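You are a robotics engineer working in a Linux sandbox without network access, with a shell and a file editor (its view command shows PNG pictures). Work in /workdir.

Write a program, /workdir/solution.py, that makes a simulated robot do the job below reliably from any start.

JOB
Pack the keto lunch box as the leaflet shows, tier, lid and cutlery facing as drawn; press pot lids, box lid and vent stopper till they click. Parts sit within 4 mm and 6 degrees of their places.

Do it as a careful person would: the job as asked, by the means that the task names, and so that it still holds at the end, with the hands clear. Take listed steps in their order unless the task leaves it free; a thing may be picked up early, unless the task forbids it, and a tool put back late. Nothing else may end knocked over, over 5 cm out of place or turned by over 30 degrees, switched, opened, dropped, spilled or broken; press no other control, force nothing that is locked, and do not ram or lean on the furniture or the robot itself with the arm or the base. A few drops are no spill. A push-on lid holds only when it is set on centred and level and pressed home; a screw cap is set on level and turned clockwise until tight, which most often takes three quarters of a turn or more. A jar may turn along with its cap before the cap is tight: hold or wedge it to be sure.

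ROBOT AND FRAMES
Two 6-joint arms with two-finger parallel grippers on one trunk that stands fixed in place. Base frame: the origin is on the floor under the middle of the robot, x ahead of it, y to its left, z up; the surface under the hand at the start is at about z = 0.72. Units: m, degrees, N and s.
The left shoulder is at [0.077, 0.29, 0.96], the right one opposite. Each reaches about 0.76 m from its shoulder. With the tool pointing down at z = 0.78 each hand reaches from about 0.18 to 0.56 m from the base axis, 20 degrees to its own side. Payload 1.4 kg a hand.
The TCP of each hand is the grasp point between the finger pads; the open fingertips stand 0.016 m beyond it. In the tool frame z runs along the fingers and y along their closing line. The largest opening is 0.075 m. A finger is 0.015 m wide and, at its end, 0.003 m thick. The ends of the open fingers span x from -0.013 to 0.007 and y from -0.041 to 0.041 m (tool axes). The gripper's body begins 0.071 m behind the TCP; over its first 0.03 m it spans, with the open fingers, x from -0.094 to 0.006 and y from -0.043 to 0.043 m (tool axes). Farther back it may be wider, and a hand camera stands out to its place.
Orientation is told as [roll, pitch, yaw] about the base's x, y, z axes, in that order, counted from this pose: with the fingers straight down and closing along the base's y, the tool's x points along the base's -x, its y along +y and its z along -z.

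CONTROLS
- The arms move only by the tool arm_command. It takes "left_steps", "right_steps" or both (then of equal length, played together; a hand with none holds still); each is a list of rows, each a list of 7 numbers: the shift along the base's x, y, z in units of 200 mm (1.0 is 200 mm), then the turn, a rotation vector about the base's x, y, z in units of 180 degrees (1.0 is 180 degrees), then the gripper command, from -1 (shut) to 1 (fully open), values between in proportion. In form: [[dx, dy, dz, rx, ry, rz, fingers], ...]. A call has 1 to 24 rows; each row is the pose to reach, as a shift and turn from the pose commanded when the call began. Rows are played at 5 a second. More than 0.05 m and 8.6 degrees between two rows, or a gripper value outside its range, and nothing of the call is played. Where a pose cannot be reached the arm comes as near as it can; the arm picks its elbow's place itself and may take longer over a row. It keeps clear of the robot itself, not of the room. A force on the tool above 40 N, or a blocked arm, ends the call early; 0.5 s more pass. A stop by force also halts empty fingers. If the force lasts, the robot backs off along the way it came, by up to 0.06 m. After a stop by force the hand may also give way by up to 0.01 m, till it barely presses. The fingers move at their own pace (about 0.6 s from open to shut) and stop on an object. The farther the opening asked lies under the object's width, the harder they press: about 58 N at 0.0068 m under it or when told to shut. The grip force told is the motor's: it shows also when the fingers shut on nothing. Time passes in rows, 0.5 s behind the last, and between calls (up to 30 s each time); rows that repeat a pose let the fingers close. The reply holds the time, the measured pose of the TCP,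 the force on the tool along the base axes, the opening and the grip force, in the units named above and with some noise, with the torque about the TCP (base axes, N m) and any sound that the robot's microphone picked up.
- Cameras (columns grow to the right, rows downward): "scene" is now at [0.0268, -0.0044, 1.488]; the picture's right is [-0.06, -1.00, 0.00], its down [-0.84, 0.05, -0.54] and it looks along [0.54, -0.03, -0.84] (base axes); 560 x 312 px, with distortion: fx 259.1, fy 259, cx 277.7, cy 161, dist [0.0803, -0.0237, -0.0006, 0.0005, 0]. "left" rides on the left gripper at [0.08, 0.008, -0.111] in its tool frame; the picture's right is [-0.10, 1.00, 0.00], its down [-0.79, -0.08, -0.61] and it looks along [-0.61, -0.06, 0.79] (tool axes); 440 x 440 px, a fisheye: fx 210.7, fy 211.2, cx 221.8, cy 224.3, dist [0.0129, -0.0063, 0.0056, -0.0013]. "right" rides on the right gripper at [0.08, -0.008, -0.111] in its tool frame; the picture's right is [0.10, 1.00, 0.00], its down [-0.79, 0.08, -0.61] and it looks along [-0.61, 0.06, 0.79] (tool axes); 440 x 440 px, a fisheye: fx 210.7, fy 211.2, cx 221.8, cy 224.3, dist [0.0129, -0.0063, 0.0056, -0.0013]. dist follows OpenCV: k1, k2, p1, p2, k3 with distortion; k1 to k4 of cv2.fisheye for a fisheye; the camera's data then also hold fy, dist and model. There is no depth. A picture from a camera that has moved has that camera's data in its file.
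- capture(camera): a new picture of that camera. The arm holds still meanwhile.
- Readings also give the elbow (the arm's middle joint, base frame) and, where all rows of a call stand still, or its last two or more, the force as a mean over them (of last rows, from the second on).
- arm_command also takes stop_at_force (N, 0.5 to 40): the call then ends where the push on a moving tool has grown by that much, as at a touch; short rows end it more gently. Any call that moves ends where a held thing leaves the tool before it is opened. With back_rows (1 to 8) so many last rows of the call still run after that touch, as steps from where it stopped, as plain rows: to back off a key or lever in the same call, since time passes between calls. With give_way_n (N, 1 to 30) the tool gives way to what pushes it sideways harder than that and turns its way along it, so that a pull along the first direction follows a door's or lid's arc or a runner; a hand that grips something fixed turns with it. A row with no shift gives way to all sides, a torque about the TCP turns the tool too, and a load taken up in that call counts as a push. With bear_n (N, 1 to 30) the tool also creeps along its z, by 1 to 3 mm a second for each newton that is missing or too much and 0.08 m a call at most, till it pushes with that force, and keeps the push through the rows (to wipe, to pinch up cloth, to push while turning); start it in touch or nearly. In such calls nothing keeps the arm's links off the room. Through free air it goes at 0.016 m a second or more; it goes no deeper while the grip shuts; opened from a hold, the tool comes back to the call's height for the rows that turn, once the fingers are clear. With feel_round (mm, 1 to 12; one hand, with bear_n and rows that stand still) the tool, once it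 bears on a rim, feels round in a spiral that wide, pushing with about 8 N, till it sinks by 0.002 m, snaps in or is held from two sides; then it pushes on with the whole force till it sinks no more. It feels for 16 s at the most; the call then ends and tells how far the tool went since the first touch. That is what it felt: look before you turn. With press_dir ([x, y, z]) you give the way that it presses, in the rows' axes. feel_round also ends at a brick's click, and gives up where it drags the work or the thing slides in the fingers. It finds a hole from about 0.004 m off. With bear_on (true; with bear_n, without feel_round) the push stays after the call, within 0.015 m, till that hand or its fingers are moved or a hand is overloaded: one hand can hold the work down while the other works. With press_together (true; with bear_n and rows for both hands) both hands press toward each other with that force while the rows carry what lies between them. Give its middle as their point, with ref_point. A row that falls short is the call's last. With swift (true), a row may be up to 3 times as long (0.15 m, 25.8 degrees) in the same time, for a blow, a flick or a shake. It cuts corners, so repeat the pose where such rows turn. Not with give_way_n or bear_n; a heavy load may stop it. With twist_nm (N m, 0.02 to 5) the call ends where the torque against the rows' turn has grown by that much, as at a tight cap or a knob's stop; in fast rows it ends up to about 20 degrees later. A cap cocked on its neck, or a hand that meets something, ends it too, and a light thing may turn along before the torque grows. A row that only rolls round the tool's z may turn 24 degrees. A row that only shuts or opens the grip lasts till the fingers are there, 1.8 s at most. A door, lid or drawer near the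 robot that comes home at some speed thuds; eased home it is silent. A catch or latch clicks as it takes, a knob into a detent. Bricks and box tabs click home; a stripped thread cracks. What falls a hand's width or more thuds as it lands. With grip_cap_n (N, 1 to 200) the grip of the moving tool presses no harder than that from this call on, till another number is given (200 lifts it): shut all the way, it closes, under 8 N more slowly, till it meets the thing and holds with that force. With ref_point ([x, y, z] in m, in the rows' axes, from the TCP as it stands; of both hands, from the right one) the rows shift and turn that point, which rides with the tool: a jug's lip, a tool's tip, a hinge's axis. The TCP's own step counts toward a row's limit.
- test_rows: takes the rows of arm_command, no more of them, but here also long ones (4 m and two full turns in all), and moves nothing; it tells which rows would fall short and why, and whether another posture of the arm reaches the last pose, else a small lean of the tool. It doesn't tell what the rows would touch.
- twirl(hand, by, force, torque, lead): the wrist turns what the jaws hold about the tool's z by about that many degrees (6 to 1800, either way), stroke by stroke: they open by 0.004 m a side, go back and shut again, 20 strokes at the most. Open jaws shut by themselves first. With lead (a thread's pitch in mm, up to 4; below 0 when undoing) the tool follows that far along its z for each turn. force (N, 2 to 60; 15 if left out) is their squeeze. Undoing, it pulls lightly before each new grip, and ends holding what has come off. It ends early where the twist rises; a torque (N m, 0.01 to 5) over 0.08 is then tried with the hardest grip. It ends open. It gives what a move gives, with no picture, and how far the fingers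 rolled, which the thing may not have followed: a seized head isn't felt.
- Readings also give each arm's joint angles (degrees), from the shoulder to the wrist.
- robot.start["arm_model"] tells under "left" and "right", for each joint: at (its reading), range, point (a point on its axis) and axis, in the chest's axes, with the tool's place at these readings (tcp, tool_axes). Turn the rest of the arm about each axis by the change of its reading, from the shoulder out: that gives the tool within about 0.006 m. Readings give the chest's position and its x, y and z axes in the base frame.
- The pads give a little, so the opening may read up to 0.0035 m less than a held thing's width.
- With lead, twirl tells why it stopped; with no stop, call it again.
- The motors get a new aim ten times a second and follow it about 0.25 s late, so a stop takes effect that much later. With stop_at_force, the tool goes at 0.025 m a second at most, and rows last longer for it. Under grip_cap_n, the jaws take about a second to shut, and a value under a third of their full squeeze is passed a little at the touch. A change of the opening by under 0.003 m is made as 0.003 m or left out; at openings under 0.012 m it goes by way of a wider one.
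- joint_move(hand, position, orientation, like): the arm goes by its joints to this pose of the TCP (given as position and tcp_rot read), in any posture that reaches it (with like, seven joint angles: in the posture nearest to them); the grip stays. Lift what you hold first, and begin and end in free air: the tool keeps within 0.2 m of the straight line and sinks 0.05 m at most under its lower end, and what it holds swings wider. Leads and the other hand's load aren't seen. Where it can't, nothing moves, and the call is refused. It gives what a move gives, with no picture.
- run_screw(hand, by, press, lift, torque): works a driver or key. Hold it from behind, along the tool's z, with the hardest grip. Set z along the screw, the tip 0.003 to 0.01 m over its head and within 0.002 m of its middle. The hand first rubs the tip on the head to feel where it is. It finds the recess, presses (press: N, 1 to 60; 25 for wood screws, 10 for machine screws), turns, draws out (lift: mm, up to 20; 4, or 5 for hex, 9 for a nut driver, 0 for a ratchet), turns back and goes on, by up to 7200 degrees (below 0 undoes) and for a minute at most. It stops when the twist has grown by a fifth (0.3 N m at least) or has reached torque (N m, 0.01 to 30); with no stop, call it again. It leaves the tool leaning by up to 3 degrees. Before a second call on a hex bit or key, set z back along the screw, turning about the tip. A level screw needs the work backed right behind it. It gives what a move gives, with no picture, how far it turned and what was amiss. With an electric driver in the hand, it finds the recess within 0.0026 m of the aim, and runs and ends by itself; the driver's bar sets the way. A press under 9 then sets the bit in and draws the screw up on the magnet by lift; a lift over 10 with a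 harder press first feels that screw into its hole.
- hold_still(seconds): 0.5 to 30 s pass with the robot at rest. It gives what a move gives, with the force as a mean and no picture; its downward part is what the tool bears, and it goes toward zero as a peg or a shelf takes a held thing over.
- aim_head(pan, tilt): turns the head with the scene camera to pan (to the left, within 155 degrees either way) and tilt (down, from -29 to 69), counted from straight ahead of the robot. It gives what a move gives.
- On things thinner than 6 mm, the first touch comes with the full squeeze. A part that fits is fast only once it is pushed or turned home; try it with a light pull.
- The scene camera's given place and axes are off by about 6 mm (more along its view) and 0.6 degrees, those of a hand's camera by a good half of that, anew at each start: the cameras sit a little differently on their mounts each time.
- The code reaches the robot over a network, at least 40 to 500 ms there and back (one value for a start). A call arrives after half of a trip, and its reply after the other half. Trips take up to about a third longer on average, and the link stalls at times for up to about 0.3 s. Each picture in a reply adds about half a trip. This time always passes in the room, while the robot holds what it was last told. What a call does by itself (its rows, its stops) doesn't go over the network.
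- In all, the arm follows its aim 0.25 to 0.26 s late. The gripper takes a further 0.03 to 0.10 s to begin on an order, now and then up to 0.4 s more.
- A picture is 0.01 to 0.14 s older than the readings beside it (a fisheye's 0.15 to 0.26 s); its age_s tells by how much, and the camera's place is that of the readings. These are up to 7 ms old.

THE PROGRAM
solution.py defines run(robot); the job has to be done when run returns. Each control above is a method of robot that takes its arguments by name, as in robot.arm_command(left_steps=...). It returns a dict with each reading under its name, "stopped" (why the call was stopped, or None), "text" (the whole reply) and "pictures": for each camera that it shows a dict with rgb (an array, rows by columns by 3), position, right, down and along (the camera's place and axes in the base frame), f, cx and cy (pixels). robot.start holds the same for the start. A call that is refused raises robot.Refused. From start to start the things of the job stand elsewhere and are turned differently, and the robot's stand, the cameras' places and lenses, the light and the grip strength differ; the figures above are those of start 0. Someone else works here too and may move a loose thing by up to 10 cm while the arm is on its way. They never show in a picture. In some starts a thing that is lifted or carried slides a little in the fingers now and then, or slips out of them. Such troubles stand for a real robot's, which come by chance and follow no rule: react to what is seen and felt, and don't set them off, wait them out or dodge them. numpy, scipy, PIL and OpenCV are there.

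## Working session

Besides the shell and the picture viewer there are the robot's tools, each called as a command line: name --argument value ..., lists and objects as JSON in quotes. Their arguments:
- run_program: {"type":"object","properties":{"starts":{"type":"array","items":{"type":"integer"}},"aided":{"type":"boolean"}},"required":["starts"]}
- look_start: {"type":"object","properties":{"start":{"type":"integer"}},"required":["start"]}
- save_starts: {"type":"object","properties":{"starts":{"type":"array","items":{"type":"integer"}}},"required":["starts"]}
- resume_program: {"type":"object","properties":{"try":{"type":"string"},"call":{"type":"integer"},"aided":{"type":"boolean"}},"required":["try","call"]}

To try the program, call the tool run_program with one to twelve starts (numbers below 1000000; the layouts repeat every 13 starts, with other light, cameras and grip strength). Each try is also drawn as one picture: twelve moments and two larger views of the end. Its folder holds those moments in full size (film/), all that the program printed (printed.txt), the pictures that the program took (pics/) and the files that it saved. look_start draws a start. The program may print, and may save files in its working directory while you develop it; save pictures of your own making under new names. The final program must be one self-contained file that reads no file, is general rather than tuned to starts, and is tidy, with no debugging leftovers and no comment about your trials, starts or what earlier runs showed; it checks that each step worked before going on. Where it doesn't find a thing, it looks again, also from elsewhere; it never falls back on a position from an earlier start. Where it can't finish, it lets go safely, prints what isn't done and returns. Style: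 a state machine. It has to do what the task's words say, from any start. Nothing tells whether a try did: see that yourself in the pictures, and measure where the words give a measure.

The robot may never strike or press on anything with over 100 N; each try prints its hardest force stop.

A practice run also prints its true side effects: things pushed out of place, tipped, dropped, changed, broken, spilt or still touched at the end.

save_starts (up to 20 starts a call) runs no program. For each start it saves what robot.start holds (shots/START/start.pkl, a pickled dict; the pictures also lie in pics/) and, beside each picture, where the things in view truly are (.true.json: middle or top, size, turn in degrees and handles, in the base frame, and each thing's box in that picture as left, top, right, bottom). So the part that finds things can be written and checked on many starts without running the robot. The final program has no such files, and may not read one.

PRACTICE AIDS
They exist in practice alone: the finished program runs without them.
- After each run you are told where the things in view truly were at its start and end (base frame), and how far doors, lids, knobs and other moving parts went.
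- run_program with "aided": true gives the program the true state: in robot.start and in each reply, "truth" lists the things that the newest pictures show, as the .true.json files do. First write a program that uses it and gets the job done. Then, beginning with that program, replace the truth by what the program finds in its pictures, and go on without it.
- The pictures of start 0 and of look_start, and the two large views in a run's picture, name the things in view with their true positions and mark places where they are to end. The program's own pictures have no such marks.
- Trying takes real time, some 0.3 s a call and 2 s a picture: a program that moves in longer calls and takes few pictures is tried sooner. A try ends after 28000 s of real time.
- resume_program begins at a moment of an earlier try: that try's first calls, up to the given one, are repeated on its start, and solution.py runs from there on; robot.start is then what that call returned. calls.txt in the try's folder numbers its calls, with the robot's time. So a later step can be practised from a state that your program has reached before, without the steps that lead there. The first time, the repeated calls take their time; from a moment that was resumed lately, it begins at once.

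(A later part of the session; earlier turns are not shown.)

```bash
cd /workdir && cat src/40_picture.py src/50_belief.py
```

```text
# ---------------------------------------------------------------- pictures

class Picture:
    def __init__(self, data, light=1.0):
        self.fisheye = data["model"] == "fisheye"
        self.focal = np.array([data["f"], data["fy"]], float)
        self.centre = np.array([data["cx"], data["cy"]], float)
        self.dist = np.array(data["dist"], float)
        u, _, v = np.linalg.svd(np.array([data["right"], data["down"], data["along"]]).T)
        self.camera = pose(data["position"], u @ v)
        self.rgb = np.asarray(data["rgb"], np.float32) / np.float32(light)

    def project(self, points):
        """Pixels of points given in the camera's frame."""
        k = self.dist
        if self.fisheye:
            r = np.hypot(points[..., 0], points[..., 1])[..., None] + 1e-12
            t = np.arctan2(r, points[..., 2:]).clip(max=1.4)
            flat = points[..., :2] / r * t * (1 + t**2 * (k[0] + t**2 * (k[1] + t**2 * (k[2] + t**2 * k[3]))))
        else:
            flat = (points[..., :2] / points[..., 2:].clip(min=1e-3)).clip(-1.6, 1.6)
            r2 = dot(flat, flat)[..., None]
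            flat = (flat * (1 + r2 * (k[0] + r2 * (k[1] + r2 * k[4])) + 2 * (flat @ k[[3, 2]])[..., None])
                    + r2 * k[[3, 2]])
        return flat * self.focal + self.centre

    def slopes(self, points):
        pixels = self.project(points)
        return pixels, np.stack([self.project(points + 1e-5 * axis) - pixels for axis in (X, Y, Z)], -1) * 1e5

    def shows(self, pixels):
        """Whether pixels lie in the picture and, in a hand's picture, off the gripper's body."""
        inside = ((pixels > 3) & (pixels < np.array(self.rgb.shape[1::-1]) - 4)).all(-1)
        if self.fisheye:
            inside &= (norm(pixels - 220) < 222) & (pixels[..., 1] < 400)
            inside &= (pixels[..., 1] < 280) | (abs(pixels[..., 0] - 222) > 130)
        return inside

    def sample(self, pixels):
        pixels = pixels.astype(np.float32)
        return cv2.remap(self.rgb, pixels[..., 0], pixels[..., 1], cv2.INTER_CUBIC,
                         borderMode=cv2.BORDER_REPLICATE).clip(0)

    def table_light(self):
        """How bright the table is, beside its usual brightness."""
        return np.median(self.rgb.max(-1)[norm(tones(self.rgb, COLOURS["wood"])[..., :2]) < 1.5]) / 175

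    def edges_near(self, pixels, normals, colours, inner, reach):
        """The five offsets along each normal that look most like the edge of a thing of that colour, with scores."""
        offsets = np.arange(-reach - 3, reach + 3.1, 0.5)
        lines = pixels[:, None] + offsets[:, None] * normals[:, None]
        aside = (normals[:, ::-1] * [1, -1])[:, None]
        rgb = (self.sample(lines - 1.2 * aside) + self.sample(lines) + self.sample(lines + 1.2 * aside)) / 3
        step = norm(rgb[:, 7:-5] + rgb[:, 8:-4] - rgb[:, 5:-7] - rgb[:, 4:-8]) / 3
        bright = rgb.sum(-1) + 3
        contrast = step / (0.02 * bright[:, 6:-6] + 4)
        unlike = norm(tones(rgb, colours[:, None]))
        within, beyond = unlike[:, 2:-10], unlike[:, 10:-2]
        own = 1 / (1 + (within / 3) ** 4)
        lit = bright[:, 8:-4] > bright[:, 4:-8]
        gate = np.where(inner[:, None], 0.5 * lit * own / (1 + (beyond / 3) ** 4),
                        own * (0.1 + np.clip((beyond - within) / 1.5, -0.1, 0.9)))
        a, b, c = step[:, :-2], step[:, 1:-1], step[:, 2:]
        score = ((b >= a) & (b > c)) * (gate * contrast**2 / (0.25 + contrast**2))[:, 1:-1]
        bleed = 0.5 * (bright[:, 3:-11] - bright[:, 11:-3]) / (bright[:, 3:-11] + bright[:, 11:-3])
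        place = offsets[7:-7] + 0.25 * ((c - a) / (2 * b - a - c + 1e-6)).clip(-1, 1) - bleed
        best = np.argsort(-score, axis=1)[:, :5]
        return np.take_along_axis(place, best, 1), np.take_along_axis(score, best, 1)

    def outlines(self, shapes, placings, wanted):
        """The unhidden edge points of the wanted shapes, which stand at the given poses in the camera's frame,
        and how each moves in the picture as its shape moves."""
        rows = []
        for i in wanted:
            T = placings[i]
            point, tangent, out, colour, inner, shows = shapes[i].contour(inv(T)[:3, 3])
            seen = apply(T, point)
            keep = np.flatnonzero(shows & self.shows(self.project(seen)) & (seen[:, 2] > 0.02))
            pixels, slopes = self.slopes(seen[keep])
            slopes = slopes @ T[:3, :3]
            normal = unit(np.einsum("nij,nj->ni", slopes, tangent[keep])[:, ::-1] * [1, -1])
            gain = np.einsum("ni,nij->nj", normal, slopes)
            side = np.where(dot(gain, out[keep]) < 0, -1, 1)[:, None]
            probe = seen[keep] - 2 * MM * unit(seen[keep]) + 0.7 * MM * out[keep] @ T[:3, :3].T
            rows.append((np.full(len(keep), i), keep, probe, pixels, normal * side, colour[keep], inner[keep],
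                         side * np.c_[gain, np.cross(point[keep], gain)]))
        columns = [np.concatenate(column) for column in zip(*rows)]
        free = np.ones(len(columns[0]), bool)
        for i, (shape, T) in enumerate(zip(shapes, placings)):
            margin = np.where(i in wanted, -0.3 * MM, 2 * MM)
            free[free] = ~shape.hides(inv(T)[:3, 3], apply(inv(T), columns[2][free]), margin)
        names = "owner", "number", "point", "pixel", "normal", "colour", "inner", "gain"
        return SimpleNamespace(**{name: column[free] for name, column in zip(names, columns)})

    def search(self, eye, shape, floor, area):
        """Scores and poses, best first, at which an upright shape's outline parts its colour from other colours."""
        step = np.clip(shape.reach / 12, 2.5 * MM, 10 * MM)
        spots = np.mgrid[area[0]:area[1]:step, area[2]:area[3]:step].reshape(2, -1).T
        spots = np.c_[spots, np.full(len(spots), floor)]
        seen = apply(inv(eye), spots + shape.middle[2] * Z)
        pixels = self.project(seen)
        keep = self.shows(pixels) & (seen[:, 2] > 0.05) & (norm(seen) < (0.4 if shape.small else 2))
        if not keep.any():
            return []
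        spots, pixels, seen = spots[keep], pixels[keep], seen[keep]
        tone = tones(cv2.GaussianBlur(self.rgb, (3, 3), 0.5), shape.colour).astype(np.float32)
        width = np.median(shape.high - shape.low) * self.focal[0] / np.median(norm(seen))
        cover = cv2.blur((norm(tone) < 3.5).astype(np.float32), (int(width) + 2,) * 2)
        keep = cover[tuple(pixels[:, ::-1].astype(int).T)] > 0.1 + 3 * shape.reach
        spots, pixels = spots[keep], pixels[keep]
        tiles = np.floor(spots[:, :2] / 0.08) @ [1000, 1]
        turns = max(1, int(shape.period * DEG * shape.reach / (2 * step)))
        best, yaws = np.zeros(len(spots)), np.zeros(len(spots))
        for tile in np.unique(tiles):
            members = np.flatnonzero(tiles == tile)
            for yaw in np.arange(turns) * shape.period / turns:
                T = inv(eye) @ pose(spots[members].mean(0), yaw=yaw)
                rim = self.outlines([shape], [T], [0])
                keep = ~rim.inner & (rim.colour == shape.colour).all(1)
                keep &= ~shape.hides(inv(T)[:3, 3], apply(inv(T), 3 * rim.point), -0.3 * MM)
                keep = np.flatnonzero(keep)[::max(1, keep.sum() // 40)]
                if len(keep) < 8:
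                    continue
                inset = max(1.4, 0.7 * step * self.focal[0] / norm(T[:3, 3])) * rim.normal[keep]
                at = pixels[members, None] + rim.pixel[keep] - self.project(apply(T, shape.middle[2] * Z))
                inside, outside = (cv2.remap(tone, (at + k * inset).astype(np.float32), None, cv2.INTER_LINEAR)
                                   for k in (-1, 1.3))
                own = np.median(inside, 1)[:, None]
                parted = np.clip((norm(outside - own) - norm(inside - own)) / 2, -0.3, 1) * (norm(inside) < 4.5)
                score = parted.mean(1) / (1 + (norm(own[:, 0]) / 5) ** 2)
                yaws[members[score > best[members]]] = yaw
                best[members] = np.maximum(best[members], score)
        found = []
        while len(found) < 8 and len(best) and best.max() > 0.2:
            i = best.argmax()
            found.append((best[i], pose(spots[i], yaw=yaws[i])))
            best[norm(spots - spots[i]) < 0.03] = 0
        return found
# ---------------------------------------------------------------- belief

COMPASS = np.array([np.cos(np.arange(8) * np.pi / 8), np.sin(np.arange(8) * np.pi / 8)])


class Frame:
    """An uncertain pose that rides on another frame, or on the room."""

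    def __init__(self, belief, parent, local, sigmas):
        self.belief, self.parent, self.local = belief, parent, local
        self.index = slice(len(belief.cov), len(belief.cov) + len(sigmas))
        belief.cov = block_diag(belief.cov, np.diag(np.square(sigmas)))
        belief.frames.append(self)

    @property
    def pose(self):
        return self.parent.pose @ self.local if self.parent else self.local

    @property
    def position(self):
        return self.pose[:3, 3]

    def jacobian(self):
        J = self.parent.jacobian() if self.parent else np.zeros((6, len(self.belief.cov)))
        J[:, self.index] = adjoint(self.pose)
        return J

    def jacobian_from(self, other):
        return adjoint(inv(self.pose)) @ (self.jacobian() - (other.jacobian() if other else 0))

    def doubt(self, other=None):
        """Standard deviations of this pose as seen from another frame."""
        J = self.jacobian_from(other)
        return np.sqrt(dot(J @ self.belief.cov, J).clip(0))

    def correct(self, step):
        self.local = self.local @ twist(step)

    def loosen(self, sigmas):
        self.belief.cov[self.index, self.index] += np.diag(np.square(sigmas))

    def forget(self, keep=0.0):
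        self.belief.cov[self.index] *= keep
        self.belief.cov[:, self.index] *= keep

    def put(self, parent, local, sigmas):
        self.parent, self.local = parent, local
        self.forget()
        self.loosen(sigmas)

    def hang(self, parent):
        """Lets the frame ride on another from now on."""
        change = np.eye(len(self.belief.cov))
        change[self.index] = self.jacobian_from(parent)
        self.belief.cov = change @ self.belief.cov @ change.T
        self.parent, self.local = parent, inv(parent.pose) @ self.pose if parent else self.pose


class Thing(Frame):
    def __init__(self, belief, name, shape):
        super().__init__(belief, None, np.eye(4), np.zeros(6))
        self.name, self.shape = name, shape
        self.known, self.packed, self.strikes = False, False, 0
        self.shown, self.match = 0, 0.0  # its outline's points in the last picture, and the share that fitted on its worst sides
        self.support = 0.0  # how many of all its edge points fitted

    @property
    def seen(self):
        return self.shown >= 10 and self.match > 0.35

    @property
    def missed(self):
        return self.shown >= 10 and self.match <= 0.35


class Belief:
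    """One Gaussian over the errors of all frames."""

    def __init__(self):
        self.frames, self.cov = [], np.zeros((0, 0))

    def update(self, slopes, weight, pull):
        """Takes in a measurement of `slopes @ errors`, given in information form."""
        shared = self.cov @ slopes.T
        gain = shared @ np.linalg.inv(np.eye(len(pull)) + weight @ slopes @ shared)
        step = gain @ pull
        for frame in self.frames:
            frame.correct(step[frame.index])
        self.cov = self.cov - gain @ weight @ shared.T
        self.cov = (self.cov + self.cov.T) / 2

    def fit(self, picture, camera, things, blockers, slack=np.zeros(6)):
        """Fits the things to the picture's edges, from coarse to fine, each free to lie `slack` farther off than
        believed. Gives the changes of their poses in the camera's frame, and what the edges tell about them."""
        shapes = [thing.shape for thing in things + blockers]
        believed = [inv(camera.pose) @ thing.pose for thing in things + blockers]
        slopes = np.vstack([thing.jacobian_from(camera) for thing in things])
        blur = np.concatenate([spread(1.5, 2.5, 1, 1) * (0.05 + norm(T[:3, 3])) for T in believed[:len(things)]])
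        prior = slopes @ self.cov @ slopes.T + np.diag(blur**2 + np.tile(slack, len(things)) ** 2)
        change = np.zeros((len(things), 6))
        for thing in things:
            thing.shown, thing.match, thing.support = 0, 0.0, 0.0
        for widths in ((1.4, 1.0, 0.7, 0.5), (0.4, 0.28, 0.2), (0.1, 0.05, 0.0)):
            placings = [T @ twist(d) for T, d in zip(believed, change)] + believed[len(things):]
            rim = picture.outlines(shapes, placings, range(len(things)))
            if len(rim.owner) < 10:
                return None
            gain = np.zeros((len(rim.owner), len(things), 6))
            gain[np.arange(len(gain)), rim.owner] = rim.gain
            gain = gain.reshape(len(gain), -1)
            doubt = np.sqrt(dot(gain @ prior, gain))
            reach = int(np.clip(2.5 * widths[0] * np.percentile(doubt, 98) + 3, 4, 30))
            places, scores = picture.edges_near(rim.pixel, rim.normal, rim.colour, rim.inner, reach)
            places = places + (gain @ change.ravel())[:, None]
            for width in np.repeat(widths, 2):
                sigma = np.hypot(width * doubt, 0.9)
                near = scores * np.exp(-0.5 * ((places - (gain @ change.ravel())[:, None]) / sigma[:, None]) ** 2)
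                share = near.sum(1) / (near.sum(1) + 0.08)
                weighted = gain.T * (0.6 * share / sigma**2)
                weight, pull = weighted @ gain, weighted @ (dot(near, places) / (near.sum(1) + 1e-9))
                change = np.linalg.solve(np.eye(len(pull)) + prior @ weight, prior @ pull).reshape(-1, 6)
        for i, thing in enumerate(things):
            own = (rim.owner == i) & ~rim.inner
            thing.shown, thing.support = own.sum(), share[rim.owner == i].sum()
            facing = (rim.normal[own] @ COMPASS) ** 4
            thing.match = ((share[own] @ facing + 2 * share[own].sum() / max(1, own.sum())) / (facing.sum(0) + 2)).min()
        trusted = np.repeat([thing.seen for thing in things], 6)
        weight = weight * np.outer(trusted, trusted)
        soften = np.linalg.inv(np.eye(len(weight)) + weight * blur**2)
        return SimpleNamespace(slopes=slopes, change=change.ravel(), weight=soften @ weight,
                               pull=soften @ (pull * trusted), rim=rim, share=share)

    def observe(self, picture, camera, things, blockers, slack=np.zeros(6)):
        """Corrects all frames by the things that fit the picture, which may have moved by `slack`."""
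        fit = things and self.fit(picture, camera, things, blockers, slack)
        if fit:
            for thing in things:
                thing.loosen(slack * thing.seen)
            self.update(fit.slopes, fit.weight, fit.pull)
```

```bash
cd /workdir && cat src/60_arm.py src/65_steps.py src/70_eyes.py
```

```text
# ---------------------------------------------------------------- arms

def hand_points(opening):
    """Points on the fingers, and on the gripper's body and camera, in the tool's frame."""
    fingers = []
    for z in np.arange(16, -71, -3.0):
        thick, far = np.interp(-z, [-16, 13, 50], [2.5, 7, 22.5]), np.interp(-z, [-16, -8, 70], [-7, -9, -82])
        fingers += [(x, side * (opening / MM / 2 + y), z) for x in np.linspace(far, 7, 4) for side in (-1, 1)
                    for y in (0, thick)]
    body = [(x, y, z) for x in range(-94, 7, 10) for y in range(-50, 51, 10) for z in (-71, -100)]
    body += [(x, y, z) for x in (58, 80, 102) for y in (-28, -14, 0, 14, 28) for z in (-92, -115, -140)]
    return np.array(fingers) * MM, np.array(body) * MM


class Stopped(Exception):
    """A move ended early."""


class Arm(Frame):
    """An arm whose pose is the true one of its tool: the readings, corrected by what the pictures have shown."""
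    STAND, OFFSET, LASH, SAG, WOBBLE = (slice(6 * i, 6 * i + 6) for i in range(5))
    WOBBLES = np.array([0.12, 0.06, 0.06, 0.08, 0.1, 0.1]) * DEG
    BIAS = spread(15, 25, 8, 4)
    FRICTION = np.array([0.9, 1.3, -1.25, 1.25, 1.15, 1.0]) * DEG

    def __init__(self, belief, robot, side):
        sigmas = np.r_[spread(4, 4, 0.8, 0.1), np.array([0.7, 1, 1, 1.2, 1.8, 1.5]) * DEG,
                       np.array([0.15, 0.04, 0.04, 0.04, 0.1, 0.05]) * DEG,
                       np.array([0, 0.1, 0.1, 0.3, 0.3, 0.1]) * DEG, self.WOBBLES]
        super().__init__(belief, None, np.eye(4), sigmas)
        self.robot, self.side, self.errors = robot, side, np.zeros(30)
        start, model = robot.start, robot.start["arm_model"][side]
        chest = pose(start["chest position"], np.transpose(start["chest axes"]))
        self.real = norm(np.array(model["axis"])) > 0.5
        self.axes = unit(np.array(model["axis"])[self.real]) @ chest[:3, :3].T
        self.pivots = apply(chest, model["point"])[self.real]
        self.rest = np.radians(model["at"])[self.real]
        self.limits = np.radians(model["range"])[self.real] + np.array([3, -3]) * DEG
        self.limits[2, 0] = 42 * DEG  # a straighter elbow makes friction read as a great force
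        self.rest_pose = chest @ pose(model["tcp"], Rotation.from_matrix(np.transpose(model["tool_axes"])).as_matrix())
        self.joints = self.wanted = self.rest
        self.bias = np.zeros(6)  # how far a command has to lie from where the tool is to come to rest
        self.opening = 0.075
        self.mount = inv(self.read_pose(start)) @ Picture(start["pictures"][side]).camera
        self.camera = Frame(belief, self, self.mount, spread(3.5, 3.5, 0.3, 0.3))
        self.fingers = [Thing(belief, "finger", finger_shape(sign)) for sign in (-1, 1)]
        self.note(start)
        self.aim, self.wanted = self.read_pose(start), self.joints

    def forward(self, joints):
        """The tool's pose at these joint angles, and the joints' twists."""
        T, twists = np.eye(4), np.zeros((6, 6))
        for j, (axis, pivot) in enumerate(zip(self.axes, self.pivots)):
            twists[:3, j], twists[3:, j] = apply(T, pivot), T[:3, :3] @ axis
            R = rot(axis * (joints[j] - self.rest[j]))
            T = T @ pose(pivot - R @ pivot, R)
        twists[:3] = np.cross(twists[:3].T, twists[3:].T).T
        return T @ self.rest_pose, twists

    def inverse(self, goal, joints):
        """The joint angles near the given ones that come nearest to a pose, and how far they fall short."""
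        scale = np.array([1, 1, 1, 0.4, 0.4, 0.4])
        for _ in range(25):
            T, twists = self.forward(joints)
            miss = scale * np.r_[goal[:3, 3] - T[:3, 3], rotvec(goal @ inv(T))]
            J = scale[:, None] * (adjoint(pose(-T[:3, 3])) @ twists)
            step = J.T @ np.linalg.solve(J @ J.T + (1e-6 + 0.02 * norm(miss)) * np.eye(6), miss)
            before, joints = joints, np.clip(joints + step / max(1, abs(step).max() / 0.5), *self.limits.T)
            if abs(joints - before).max() < 1e-4:
                break
        return joints, norm(miss)

    def posture(self, goal):
        """Joint angles for a true pose of the tool, or None where it is out of reach."""
        way = goal[:3, 3] - 0.19 * goal[:3, 2] - self.pivots[0]
        heading = np.arctan2(way[1], way[0])
        roll = wrap(heading / DEG - np.arctan2(-goal[0, 1], goal[1, 1]) / DEG) * DEG
        joints, miss = self.solve(goal, np.clip([heading, 0.5, 1.4, 1.0, 1.57, roll], *self.limits.T))
        return joints if miss < 0.3 * MM else None

    def solve(self, goal, joints):
        offset = self.errors[self.OFFSET] + self.errors[self.WOBBLE]
        joints, miss = self.inverse(inv(self.stand()) @ goal, joints + offset)
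        return joints - offset - self.errors[self.SAG] * self.torques(joints), miss

    def torques(self, joints):
        T, twists = self.forward(joints)
        return twists.T @ np.r_[-12 * Z, np.cross(apply(T, [-0.03, 0, -0.13]), -12 * Z)]

    def stand(self):
        return pose(self.pivots[0]) @ twist(self.errors[self.STAND]) @ pose(-self.pivots[0])

    def correct(self, step):
        self.errors = self.errors + step
        self.factors = np.array([np.ones(6), np.tanh((self.wanted - self.joints) / 0.003),
                                 self.torques(self.joints), np.ones(6)])
        T, self.twists = self.forward(self.joints + (self.errors[6:].reshape(4, 6) * self.factors).sum(0))
        self.local = self.stand() @ T

    def jacobian(self):
        J = np.zeros((6, len(self.belief.cov)))
        J[:, self.index] = np.hstack([adjoint(pose(self.pivots[0]))] + [self.twists * f for f in self.factors])
        return J

    def read_pose(self, reply):
        turn = Rotation.from_euler("xyz", reply[self.side + "_tcp_rot"], degrees=True).as_matrix()
        return pose(reply[self.side + "_position"], turn @ tool(0))

    def note(self, reply):
        """Takes in the readings of a reply."""
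        self.reply, self.width = reply, reply[self.side + "_gripper_width"]
        for finger, sign in zip(self.fingers, (-1, 1)):
            finger.put(self, pose(sign * self.width / 2 * Y), np.zeros(6))
        self.arrive(self.read_pose(reply), np.radians(reply[self.side + "_joint angles"])[self.real])

    def arrive(self, read, near):
        before, (self.joints, _) = self.joints, self.inverse(read, near)
        keep = np.exp(-np.sqrt(abs(self.joints - before).max() / (15 * DEG)))
        wobble = np.arange(self.index.start, self.index.stop)[self.WOBBLE]
        self.belief.cov[wobble] *= keep
        self.belief.cov[:, wobble] *= keep
        self.belief.cov[wobble, wobble] += (1 - keep**2) * self.WOBBLES**2
        self.errors[self.WOBBLE] *= keep
        self.correct(0)

    def play(self, path, **options):
        """Commands the joint angles of a path, one row each."""
        for first in range(0, len(path), 24):
            aims = [self.forward(joints)[0] for joints in path[first:first + 24]]
            aims = [pose(T[:3, 3] + self.bias[:3], rot(self.bias[3:]) @ T[:3, :3]) for T in aims]
            rows = [[*(T[:3, 3] - self.aim[:3, 3]) / 0.2, *rotvec(T @ inv(self.aim)) / np.pi,
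                     np.clip(self.opening / 0.0375 - 1, -1, 1)] for T in aims]
            reply = self.robot.arm_command(**{self.side + "_steps": np.array(rows).tolist()}, **options)
            self.aim, self.wanted = aims[-1], path[first + len(aims) - 1]
            self.note(reply)
            if reply["stopped"] or "out of reach" in reply["text"]:
                self.aim, self.wanted, self.bias = self.read_pose(reply), self.joints, np.zeros(6)
                raise Stopped(reply["stopped"] or "out of reach")

    def route(self, start, end, pace=0.035):
        """Joint angles that lead the tool from one posture to another, round the shoulder and without tipping it."""
        A, B = self.forward(start)[0], self.forward(end)[0]
        a, b = A[:3, 3] - self.pivots[0], B[:3, 3] - self.pivots[0]
        swing = wrap(np.arctan2(b[1], b[0]) - np.arctan2(a[1], a[0]), 2 * np.pi)
        turn, rough = B[:3, :3] @ A[:3, :3].T, (end - start) @ [1, 0, 0, 0, 0, -1]
        yaw = rough + wrap(np.arctan2(turn[1, 0] - turn[0, 1], turn[0, 0] + turn[1, 1]) - rough, 2 * np.pi)
        tip = rotvec(rot(-yaw * Z) @ turn)
        length = max(norm(b - a) / pace, (abs(yaw) + norm(tip)) / (3.2 * pace))
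        count, path = int(1.25 * length) + 1, [start]
        for t in np.arange(1, count) / count:
            t -= np.sin(2 * np.pi * t) / 30
            position = self.pivots[0] + rot(t * swing * Z) @ (a + t * (rot(-swing * Z) @ b - a))
            path.append(self.inverse(pose(position, rot(t * yaw * Z) @ rot(t * tip) @ A[:3, :3]), path[-1])[0])
        return self.bridged(path + [end])

    def bridged(self, path):
        """The path behind its first posture, with rows put in where a step is too long for one."""
        rows = []
        for start, end in zip(path, path[1:]):
            step = untwist(inv(self.forward(start)[0]) @ self.forward(end)[0])
            count = int(max(norm(step[:3]) / 0.04, norm(step[3:]) / 0.125, norm(end - start) / 0.17)) + 1
            rows += [start + (end - start) * (i + 1) / count for i in range(count)]
        return rows

    def move(self, *goals, pace=0.035, **options):
        """Goes through true poses of the tool, as near as the arm reaches."""
        path = [self.wanted]
        for goal in goals:
            end = self.posture(goal)
            path += self.route(path[-1], self.solve(goal, path[-1])[0] if end is None else end, pace)
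        self.play(path[1:] + path[-1:], **options)

    def glide(self, goal, rows=3, shake=1.0):
        """Goes a short way under a tremor, which frees the joints from their friction and then dies away."""
        start, end = self.wanted, self.solve(goal, self.wanted)[0]
        A, B = self.forward(start)[0], self.forward(end)[0]
        way = untwist(inv(A) @ B)
        rows = max(rows, int(norm(way[:3]) / 0.008), int(norm(way[3:]) / 0.03))
        if rows > 16:
            self.play(self.route(start, self.inverse(A @ twist(way * (1 - 8 / rows)), start)[0], 0.02))
            return self.glide(goal, 8, shake)
        path = [self.inverse(A @ twist(way * (i + 1) / rows), start)[0] for i in range(rows)] + [end] * (24 - rows)
        tremor = shake * self.FRICTION
        tremor[1] *= np.interp(norm(B[:2, 3] - self.pivots[0, :2]), [0.25, 0.6], [1, 1.45])
        amounts = np.r_[np.interp(np.arange(23), [max(0, rows - 8), 22], [1, 0.25]), 0]
        self.play([joints + (-1) ** i * amounts[i] * tremor for i, joints in enumerate(path)])

    def ease(self, goal, within, tries=3):
        """Glides to a pose in free air until the tool rests that near it."""
        for _ in range(tries):
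            self.glide(goal)
            miss = self.miss(goal)
            off = norm(miss * [1, 1, 0.4, 0.08, 0.08, 0.08])
            self.bias = np.clip(self.bias + miss * (0.9 if off > 3 * MM else 0.5), -self.BIAS, self.BIAS)
            if off < within:
                return

    def miss(self, goal):
        return np.r_[goal[:3, 3] - self.position, rotvec(goal @ inv(self.pose))]

    def relax(self):
        """Takes the push off whatever the tool touches."""
        self.bias = np.zeros(6)
        self.play([self.joints])

    def set_fingers(self, opening, **options):
        self.opening = min(opening, 0.075)
        self.play([self.wanted] * 2, **options)

    def press(self, force, **options):
        """Pushes straight down with this force; tells whether something clicked."""
        try:
            self.play([self.wanted] * 6, bear_n=force, press_dir=[0, 0, -1], **options)
        except Stopped:
            pass
        self.aim, self.wanted = self.read_pose(self.reply), self.joints
        return "click" in self.reply["text"]
# ---------------------------------------------------------------- the leaflet

def grip(height, width, force=200, spots=((0, 0, 0),)):
    """Where the fingertips take a part: their height over its foot, and spots as (x, y, heading of the tool)."""
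    return SimpleNamespace(height=height * MM, width=width * MM, force=force, spots=spots)


def step(name, base, at, entry, click=False, tip=0):
    """A part's place on its base. It is aligned `entry` above it, and set down tipped by `tip` where the hand
    needs the room."""
    return SimpleNamespace(name=name, base=base, place=pose(np.array(at) * MM), entry=entry * MM, click=click, tip=tip,
                           thing=None, tries=0)


PINCH = np.array([2, 0, 10]) * MM  # the point between the fingertips, in the tool's frame
WALLS = [(x * side, y * side, heading + flip) for x, y, heading in ((0, 76.4, 0), (121.3, 0, 90))
         for side in (-1, 1) for flip in (0, 180)]
SOFT = 5
GRIPS = {
    "box": grip(34, 3, spots=WALLS), "tier": grip(22, 3, spots=WALLS), "lid": grip(16, 12, spots=((0, 0, 0), (0, 0, 180))),
    "cradle": grip(30, 5), "ice pack": grip(10, 50, spots=((0, 0, 90),)), "pot": grip(28, 44, 12),
    "egg": grip(20, 43, SOFT), "cheese": grip(9, 44, SOFT), "pot lid": grip(7, 49, 12), "divider": grip(42, 3),
    "almond cup": grip(19, 51, SOFT), "olive cup": grip(19, 51, SOFT), "blueberry cup": grip(19, 51, SOFT),
    "stopper": grip(13, 21), "spoon": grip(3, 10, 20, ((-12, 0, 0), (-12, 0, 180))),
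    "fork": grip(3, 10, 20, ((-12, 0, 0), (-12, 0, 180)))}
LYING = {"box": 0, "egg": 10, "spoon": 15, "fork": 15}  # millimetres over the table where not on the bare tray


def leaflet():
    """The steps in their order. A base is given by the number of its step; x runs to the right, y to the back."""
    steps = [step("box", None, (0, 0, 0), 15),
             step("cradle", 0, (0, 0, 2.5), 8), step("ice pack", 0, (80, 0, 2.5), 9, tip=11),
             step("pot", 0, (-80.3, 36, 2.5), 12), step("pot", 0, (-80.3, -36, 2.5), 12),
             step("egg", 1, (0, 36, 2), 10), step("egg", 1, (0, -36, 2), 10),
             step("cheese", 0, (80, 35.5, 20.5), 7), step("cheese", 0, (80, -35.5, 20.5), 7),
             step("pot lid", 3, (0, 0, 36), 10, True), step("pot lid", 4, (0, 0, 36), 10, True),
             step("divider", 0, (-39.7, 0, 2.5), 74), step("divider", 0, (39.7, 0, 2.5), 74),
             step("tier", 0, (0, 0, 66), 11),
             step("almond cup", 13, (-78, 0, 7.4), 10), step("olive cup", 13, (0, 0, 7.4), 10),
             step("blueberry cup", 13, (78, 0, 7.4), 10),
             step("lid", 13, (0, 0, 42), 11, True),
             step("stopper", 17, (95.2, 0, 9.3), 11, True),
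             step("spoon", 17, (0, 46, 14.5), 13), step("fork", 17, (0, -46, 14.5), 13)]
    for one in steps:
        if one.name == "divider":
            one.place = one.place @ pose(yaw=90)
    return steps
# ---------------------------------------------------------------- seeing

class Bench:
    """The table as the robot knows it: its arms, its cameras and the things of the job."""
    AREA = 0.22, 0.74, -0.66, 0.62

    def __init__(self, robot, names):
        self.robot, self.belief = robot, Belief()
        self.arms = {side: Arm(self.belief, robot, side) for side in ("left", "right")}
        self.things = [Thing(self.belief, name, SHAPES[name])
                       for name in sorted(names, key=lambda name: -SHAPES[name].reach)]
        self.light = {name: Picture(data).table_light() for name, data in robot.start["pictures"].items()}
        self.head = Frame(self.belief, None, Picture(robot.start["pictures"]["scene"]).camera, spread(6, 9, 0.6, 0.6))
        self.picture = self.camera = self.overview = None
        self.fingers = []

    @property
    def known(self):
        return [thing for thing in self.things if thing.known]

    def capture(self, arm=None):
        """Takes a picture with an arm's camera, once the arm is at rest, or with the head's."""
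        name = arm.side if arm else "scene"
        for _ in range(3):
            self.picture = Picture(self.robot.capture(camera=name)["pictures"][name], self.light[name])
            if not arm:
                break
            before = arm.position
            arm.arrive(self.picture.camera @ inv(arm.mount), arm.joints)
            if norm(arm.position - before) < 1.5 * MM:
                break
        self.camera, self.fingers = (arm.camera, arm.fingers) if arm else (self.head, [])
        if not arm:
            self.overview = self.picture

    def others(self, *things):
        return [thing for thing in self.known + self.fingers if thing not in things]

    def look(self, arm, *suspects):
        """Takes a picture and corrects the belief by it. The suspects may have moved since they were last seen."""
        self.capture(arm)
        steady = [thing for thing in self.known if thing not in suspects]
        if arm and arm.opening > 0.07:
            steady += self.fingers
        self.belief.observe(self.picture, self.camera, steady, self.others(*steady))
        for thing in steady:
            self.review(thing)
        for thing in suspects:
            self.follow(thing)

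    def review(self, thing):
        """Forgets a loose thing that twice hasn't been where it should."""
        if thing.seen:
            thing.strikes = 0
        elif thing.shown > 25 and thing.match < 0.15 and norm(thing.position - self.camera.position) < 0.4:
            thing.strikes += 1
            thing.known &= thing.strikes < 2 or thing.parent is not None or thing.packed

    def follow(self, thing):
        """Takes a thing to have moved only where that fits the picture clearly better."""
        held = isinstance(thing.parent, Arm)
        free = spread(4, 4, 3, 3) if held else spread(4, 0.3, 0.2, 3)
        free = free * [1, 1, 1, 1, 1, thing.shape.period > 0] * np.repeat([1, min(1, 0.08 / thing.shape.reach)], 3)
        best, slack = -np.inf, 0
        for times in (0, 0.4, 1, 3):
            self.belief.fit(self.picture, self.camera, [thing], self.others(thing), times * free)
            if thing.support > 1.05 * best + 2 and (thing.seen or not times):
                best, slack = thing.support * thing.seen, times * free
        if held and not slack.any():
            self.belief.fit(self.picture, self.camera, [thing], self.others(thing))
        else:
            self.belief.observe(self.picture, self.camera, [thing], self.others(thing), slack)

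    def explained(self, thing, T):
        """Whether a known thing stands in that place, or one of like colour covers it in the picture."""
        middle, eye = apply(T, thing.shape.middle)[None], self.camera.position
        for other in self.known:
            back = inv(other.pose)
            if other.shape.gap(apply(back, middle)) < 8 * MM:
                return True
            alike = other.shape.colour[:2] @ thing.shape.colour[:2] > 0.9 or other.name == "tier"
            if alike and other.shape.hides(apply(back, eye), apply(back, 2 * middle - eye))[0]:
                return True
        return False

    def candidates(self, thing, area, height):
        """Qualities and poses at which an unknown thing fits the last picture, standing as on its tray to within
        `height` millimetres."""
        doubt = spread(3 + 40 * thing.shape.reach, height, 0.2, 4 * (thing.shape.period > 0))
        if thing.name == "divider":
            doubt[3] = 3 * DEG
        floor, found = TABLE + LYING.get(thing.name, 8) * MM, []
        for score, T in self.picture.search(self.camera.pose, thing.shape, floor, area):
            if score > 0.35 and not self.explained(thing, T):
                thing.put(None, T, doubt)
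                self.belief.fit(self.picture, self.camera, [thing], self.others(thing))
                if thing.seen and thing.match > 0.45:
                    found.append((score + thing.match + 4 * thing.shape.reach, thing.name, T, doubt))
        return found

    def find(self, area=AREA, height=0.3):
        """Seeks the unknown things in the last picture: the large ones first, lest a bit of one pass for a small one,
        and the small ones, which look alike, from near by and in rivalry."""
        missing = {thing.name: thing for thing in self.things if not thing.known}
        groups = [[thing] for thing in missing.values() if not thing.shape.small]
        groups.append([thing for thing in missing.values() if thing.shape.small])
        for group in groups:
            options = [option for thing in group for option in self.candidates(thing, area, height)]
            for _, name, T, doubt in sorted(options, key=lambda option: -option[0]):
                thing = next((thing for thing in self.things if thing.name == name and not thing.known), None)
                if thing and not self.explained(thing, T):
                    thing.put(None, T, doubt)
                    self.belief.observe(self.picture, self.camera, [thing], self.others(thing))
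                    thing.known, thing.strikes = True, 1
                    self.face(thing)

    def face(self, thing):
        """Tells the two ends of a thing apart by what fits the last picture better."""
        if thing.shape.period < 360:
            return
        local, supports = thing.local, []
        for turn in (0, 180):
            thing.local = local @ pose(yaw=turn)
            self.belief.fit(self.picture, self.camera, [thing], self.others(thing))
            supports.append(thing.support)
        thing.local = local
        if supports[1] > supports[0] + 4:
            thing.put(thing.parent, local @ pose(yaw=180), spread(3, 0.5, 0.2, 1))
        self.belief.observe(self.picture, self.camera, [thing], self.others(thing))

    def room(self, points, but=()):
        """How far the points stay off the known things."""
        gaps = [0.05]
        for thing in self.known:
            local = apply(inv(thing.pose), points)
            near = norm(local - thing.shape.middle) < thing.shape.reach + 0.03
            if near.any() and thing not in but:
                gaps.append(thing.shape.gap(local[near]))
        return min(gaps)

    def top(self, but=None):
        """The height of the tallest thing."""
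        return max([TABLE + 0.07] + [apply(thing.pose, thing.shape.corners)[:, 2].max()
                                     for thing in self.known if thing is not but])

    def free_spot(self, thing, wish):
        """The pose nearest to a wished place at which a thing stands on bare table, its front facing the robot."""
        low, high = thing.shape.low[:2] - 0.012, thing.shape.high[:2] + 0.012
        low[1] += 0.3 * (high[1] - low[1]) - 0.01  # the front may stand a little over the table's edge
        plan = np.mgrid[low[0]:high[0]:25j, low[1]:high[1]:14j, 0:0:1j].reshape(3, -1).T
        bare = (norm(tones(cv2.GaussianBlur(self.overview.rgb, (3, 3), 0), COLOURS["wood"])[..., :2]) < 3).astype("f4")
        spots = []
        for shift in np.mgrid[-0.06:0.031:0.005, -0.1:0.101:0.01].reshape(2, -1).T:
            T = pose([*(wish + shift), TABLE], yaw=-90)
            points = apply(T, plan)
            pixels = self.overview.project(apply(inv(self.head.pose), points)).astype("f4")
            covered = 1 - cv2.remap(bare, pixels[None], None, cv2.INTER_LINEAR).mean()
            spots.append((covered + norm(shift * [0.6, 0.3]), T))
        spots.sort(key=lambda pair: pair[0])
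        clear = (T for _, T in spots if self.room(apply(T, plan + 0.017 * Z), [thing]) > 6 * MM)
        return next(clear, spots[0][1])
```

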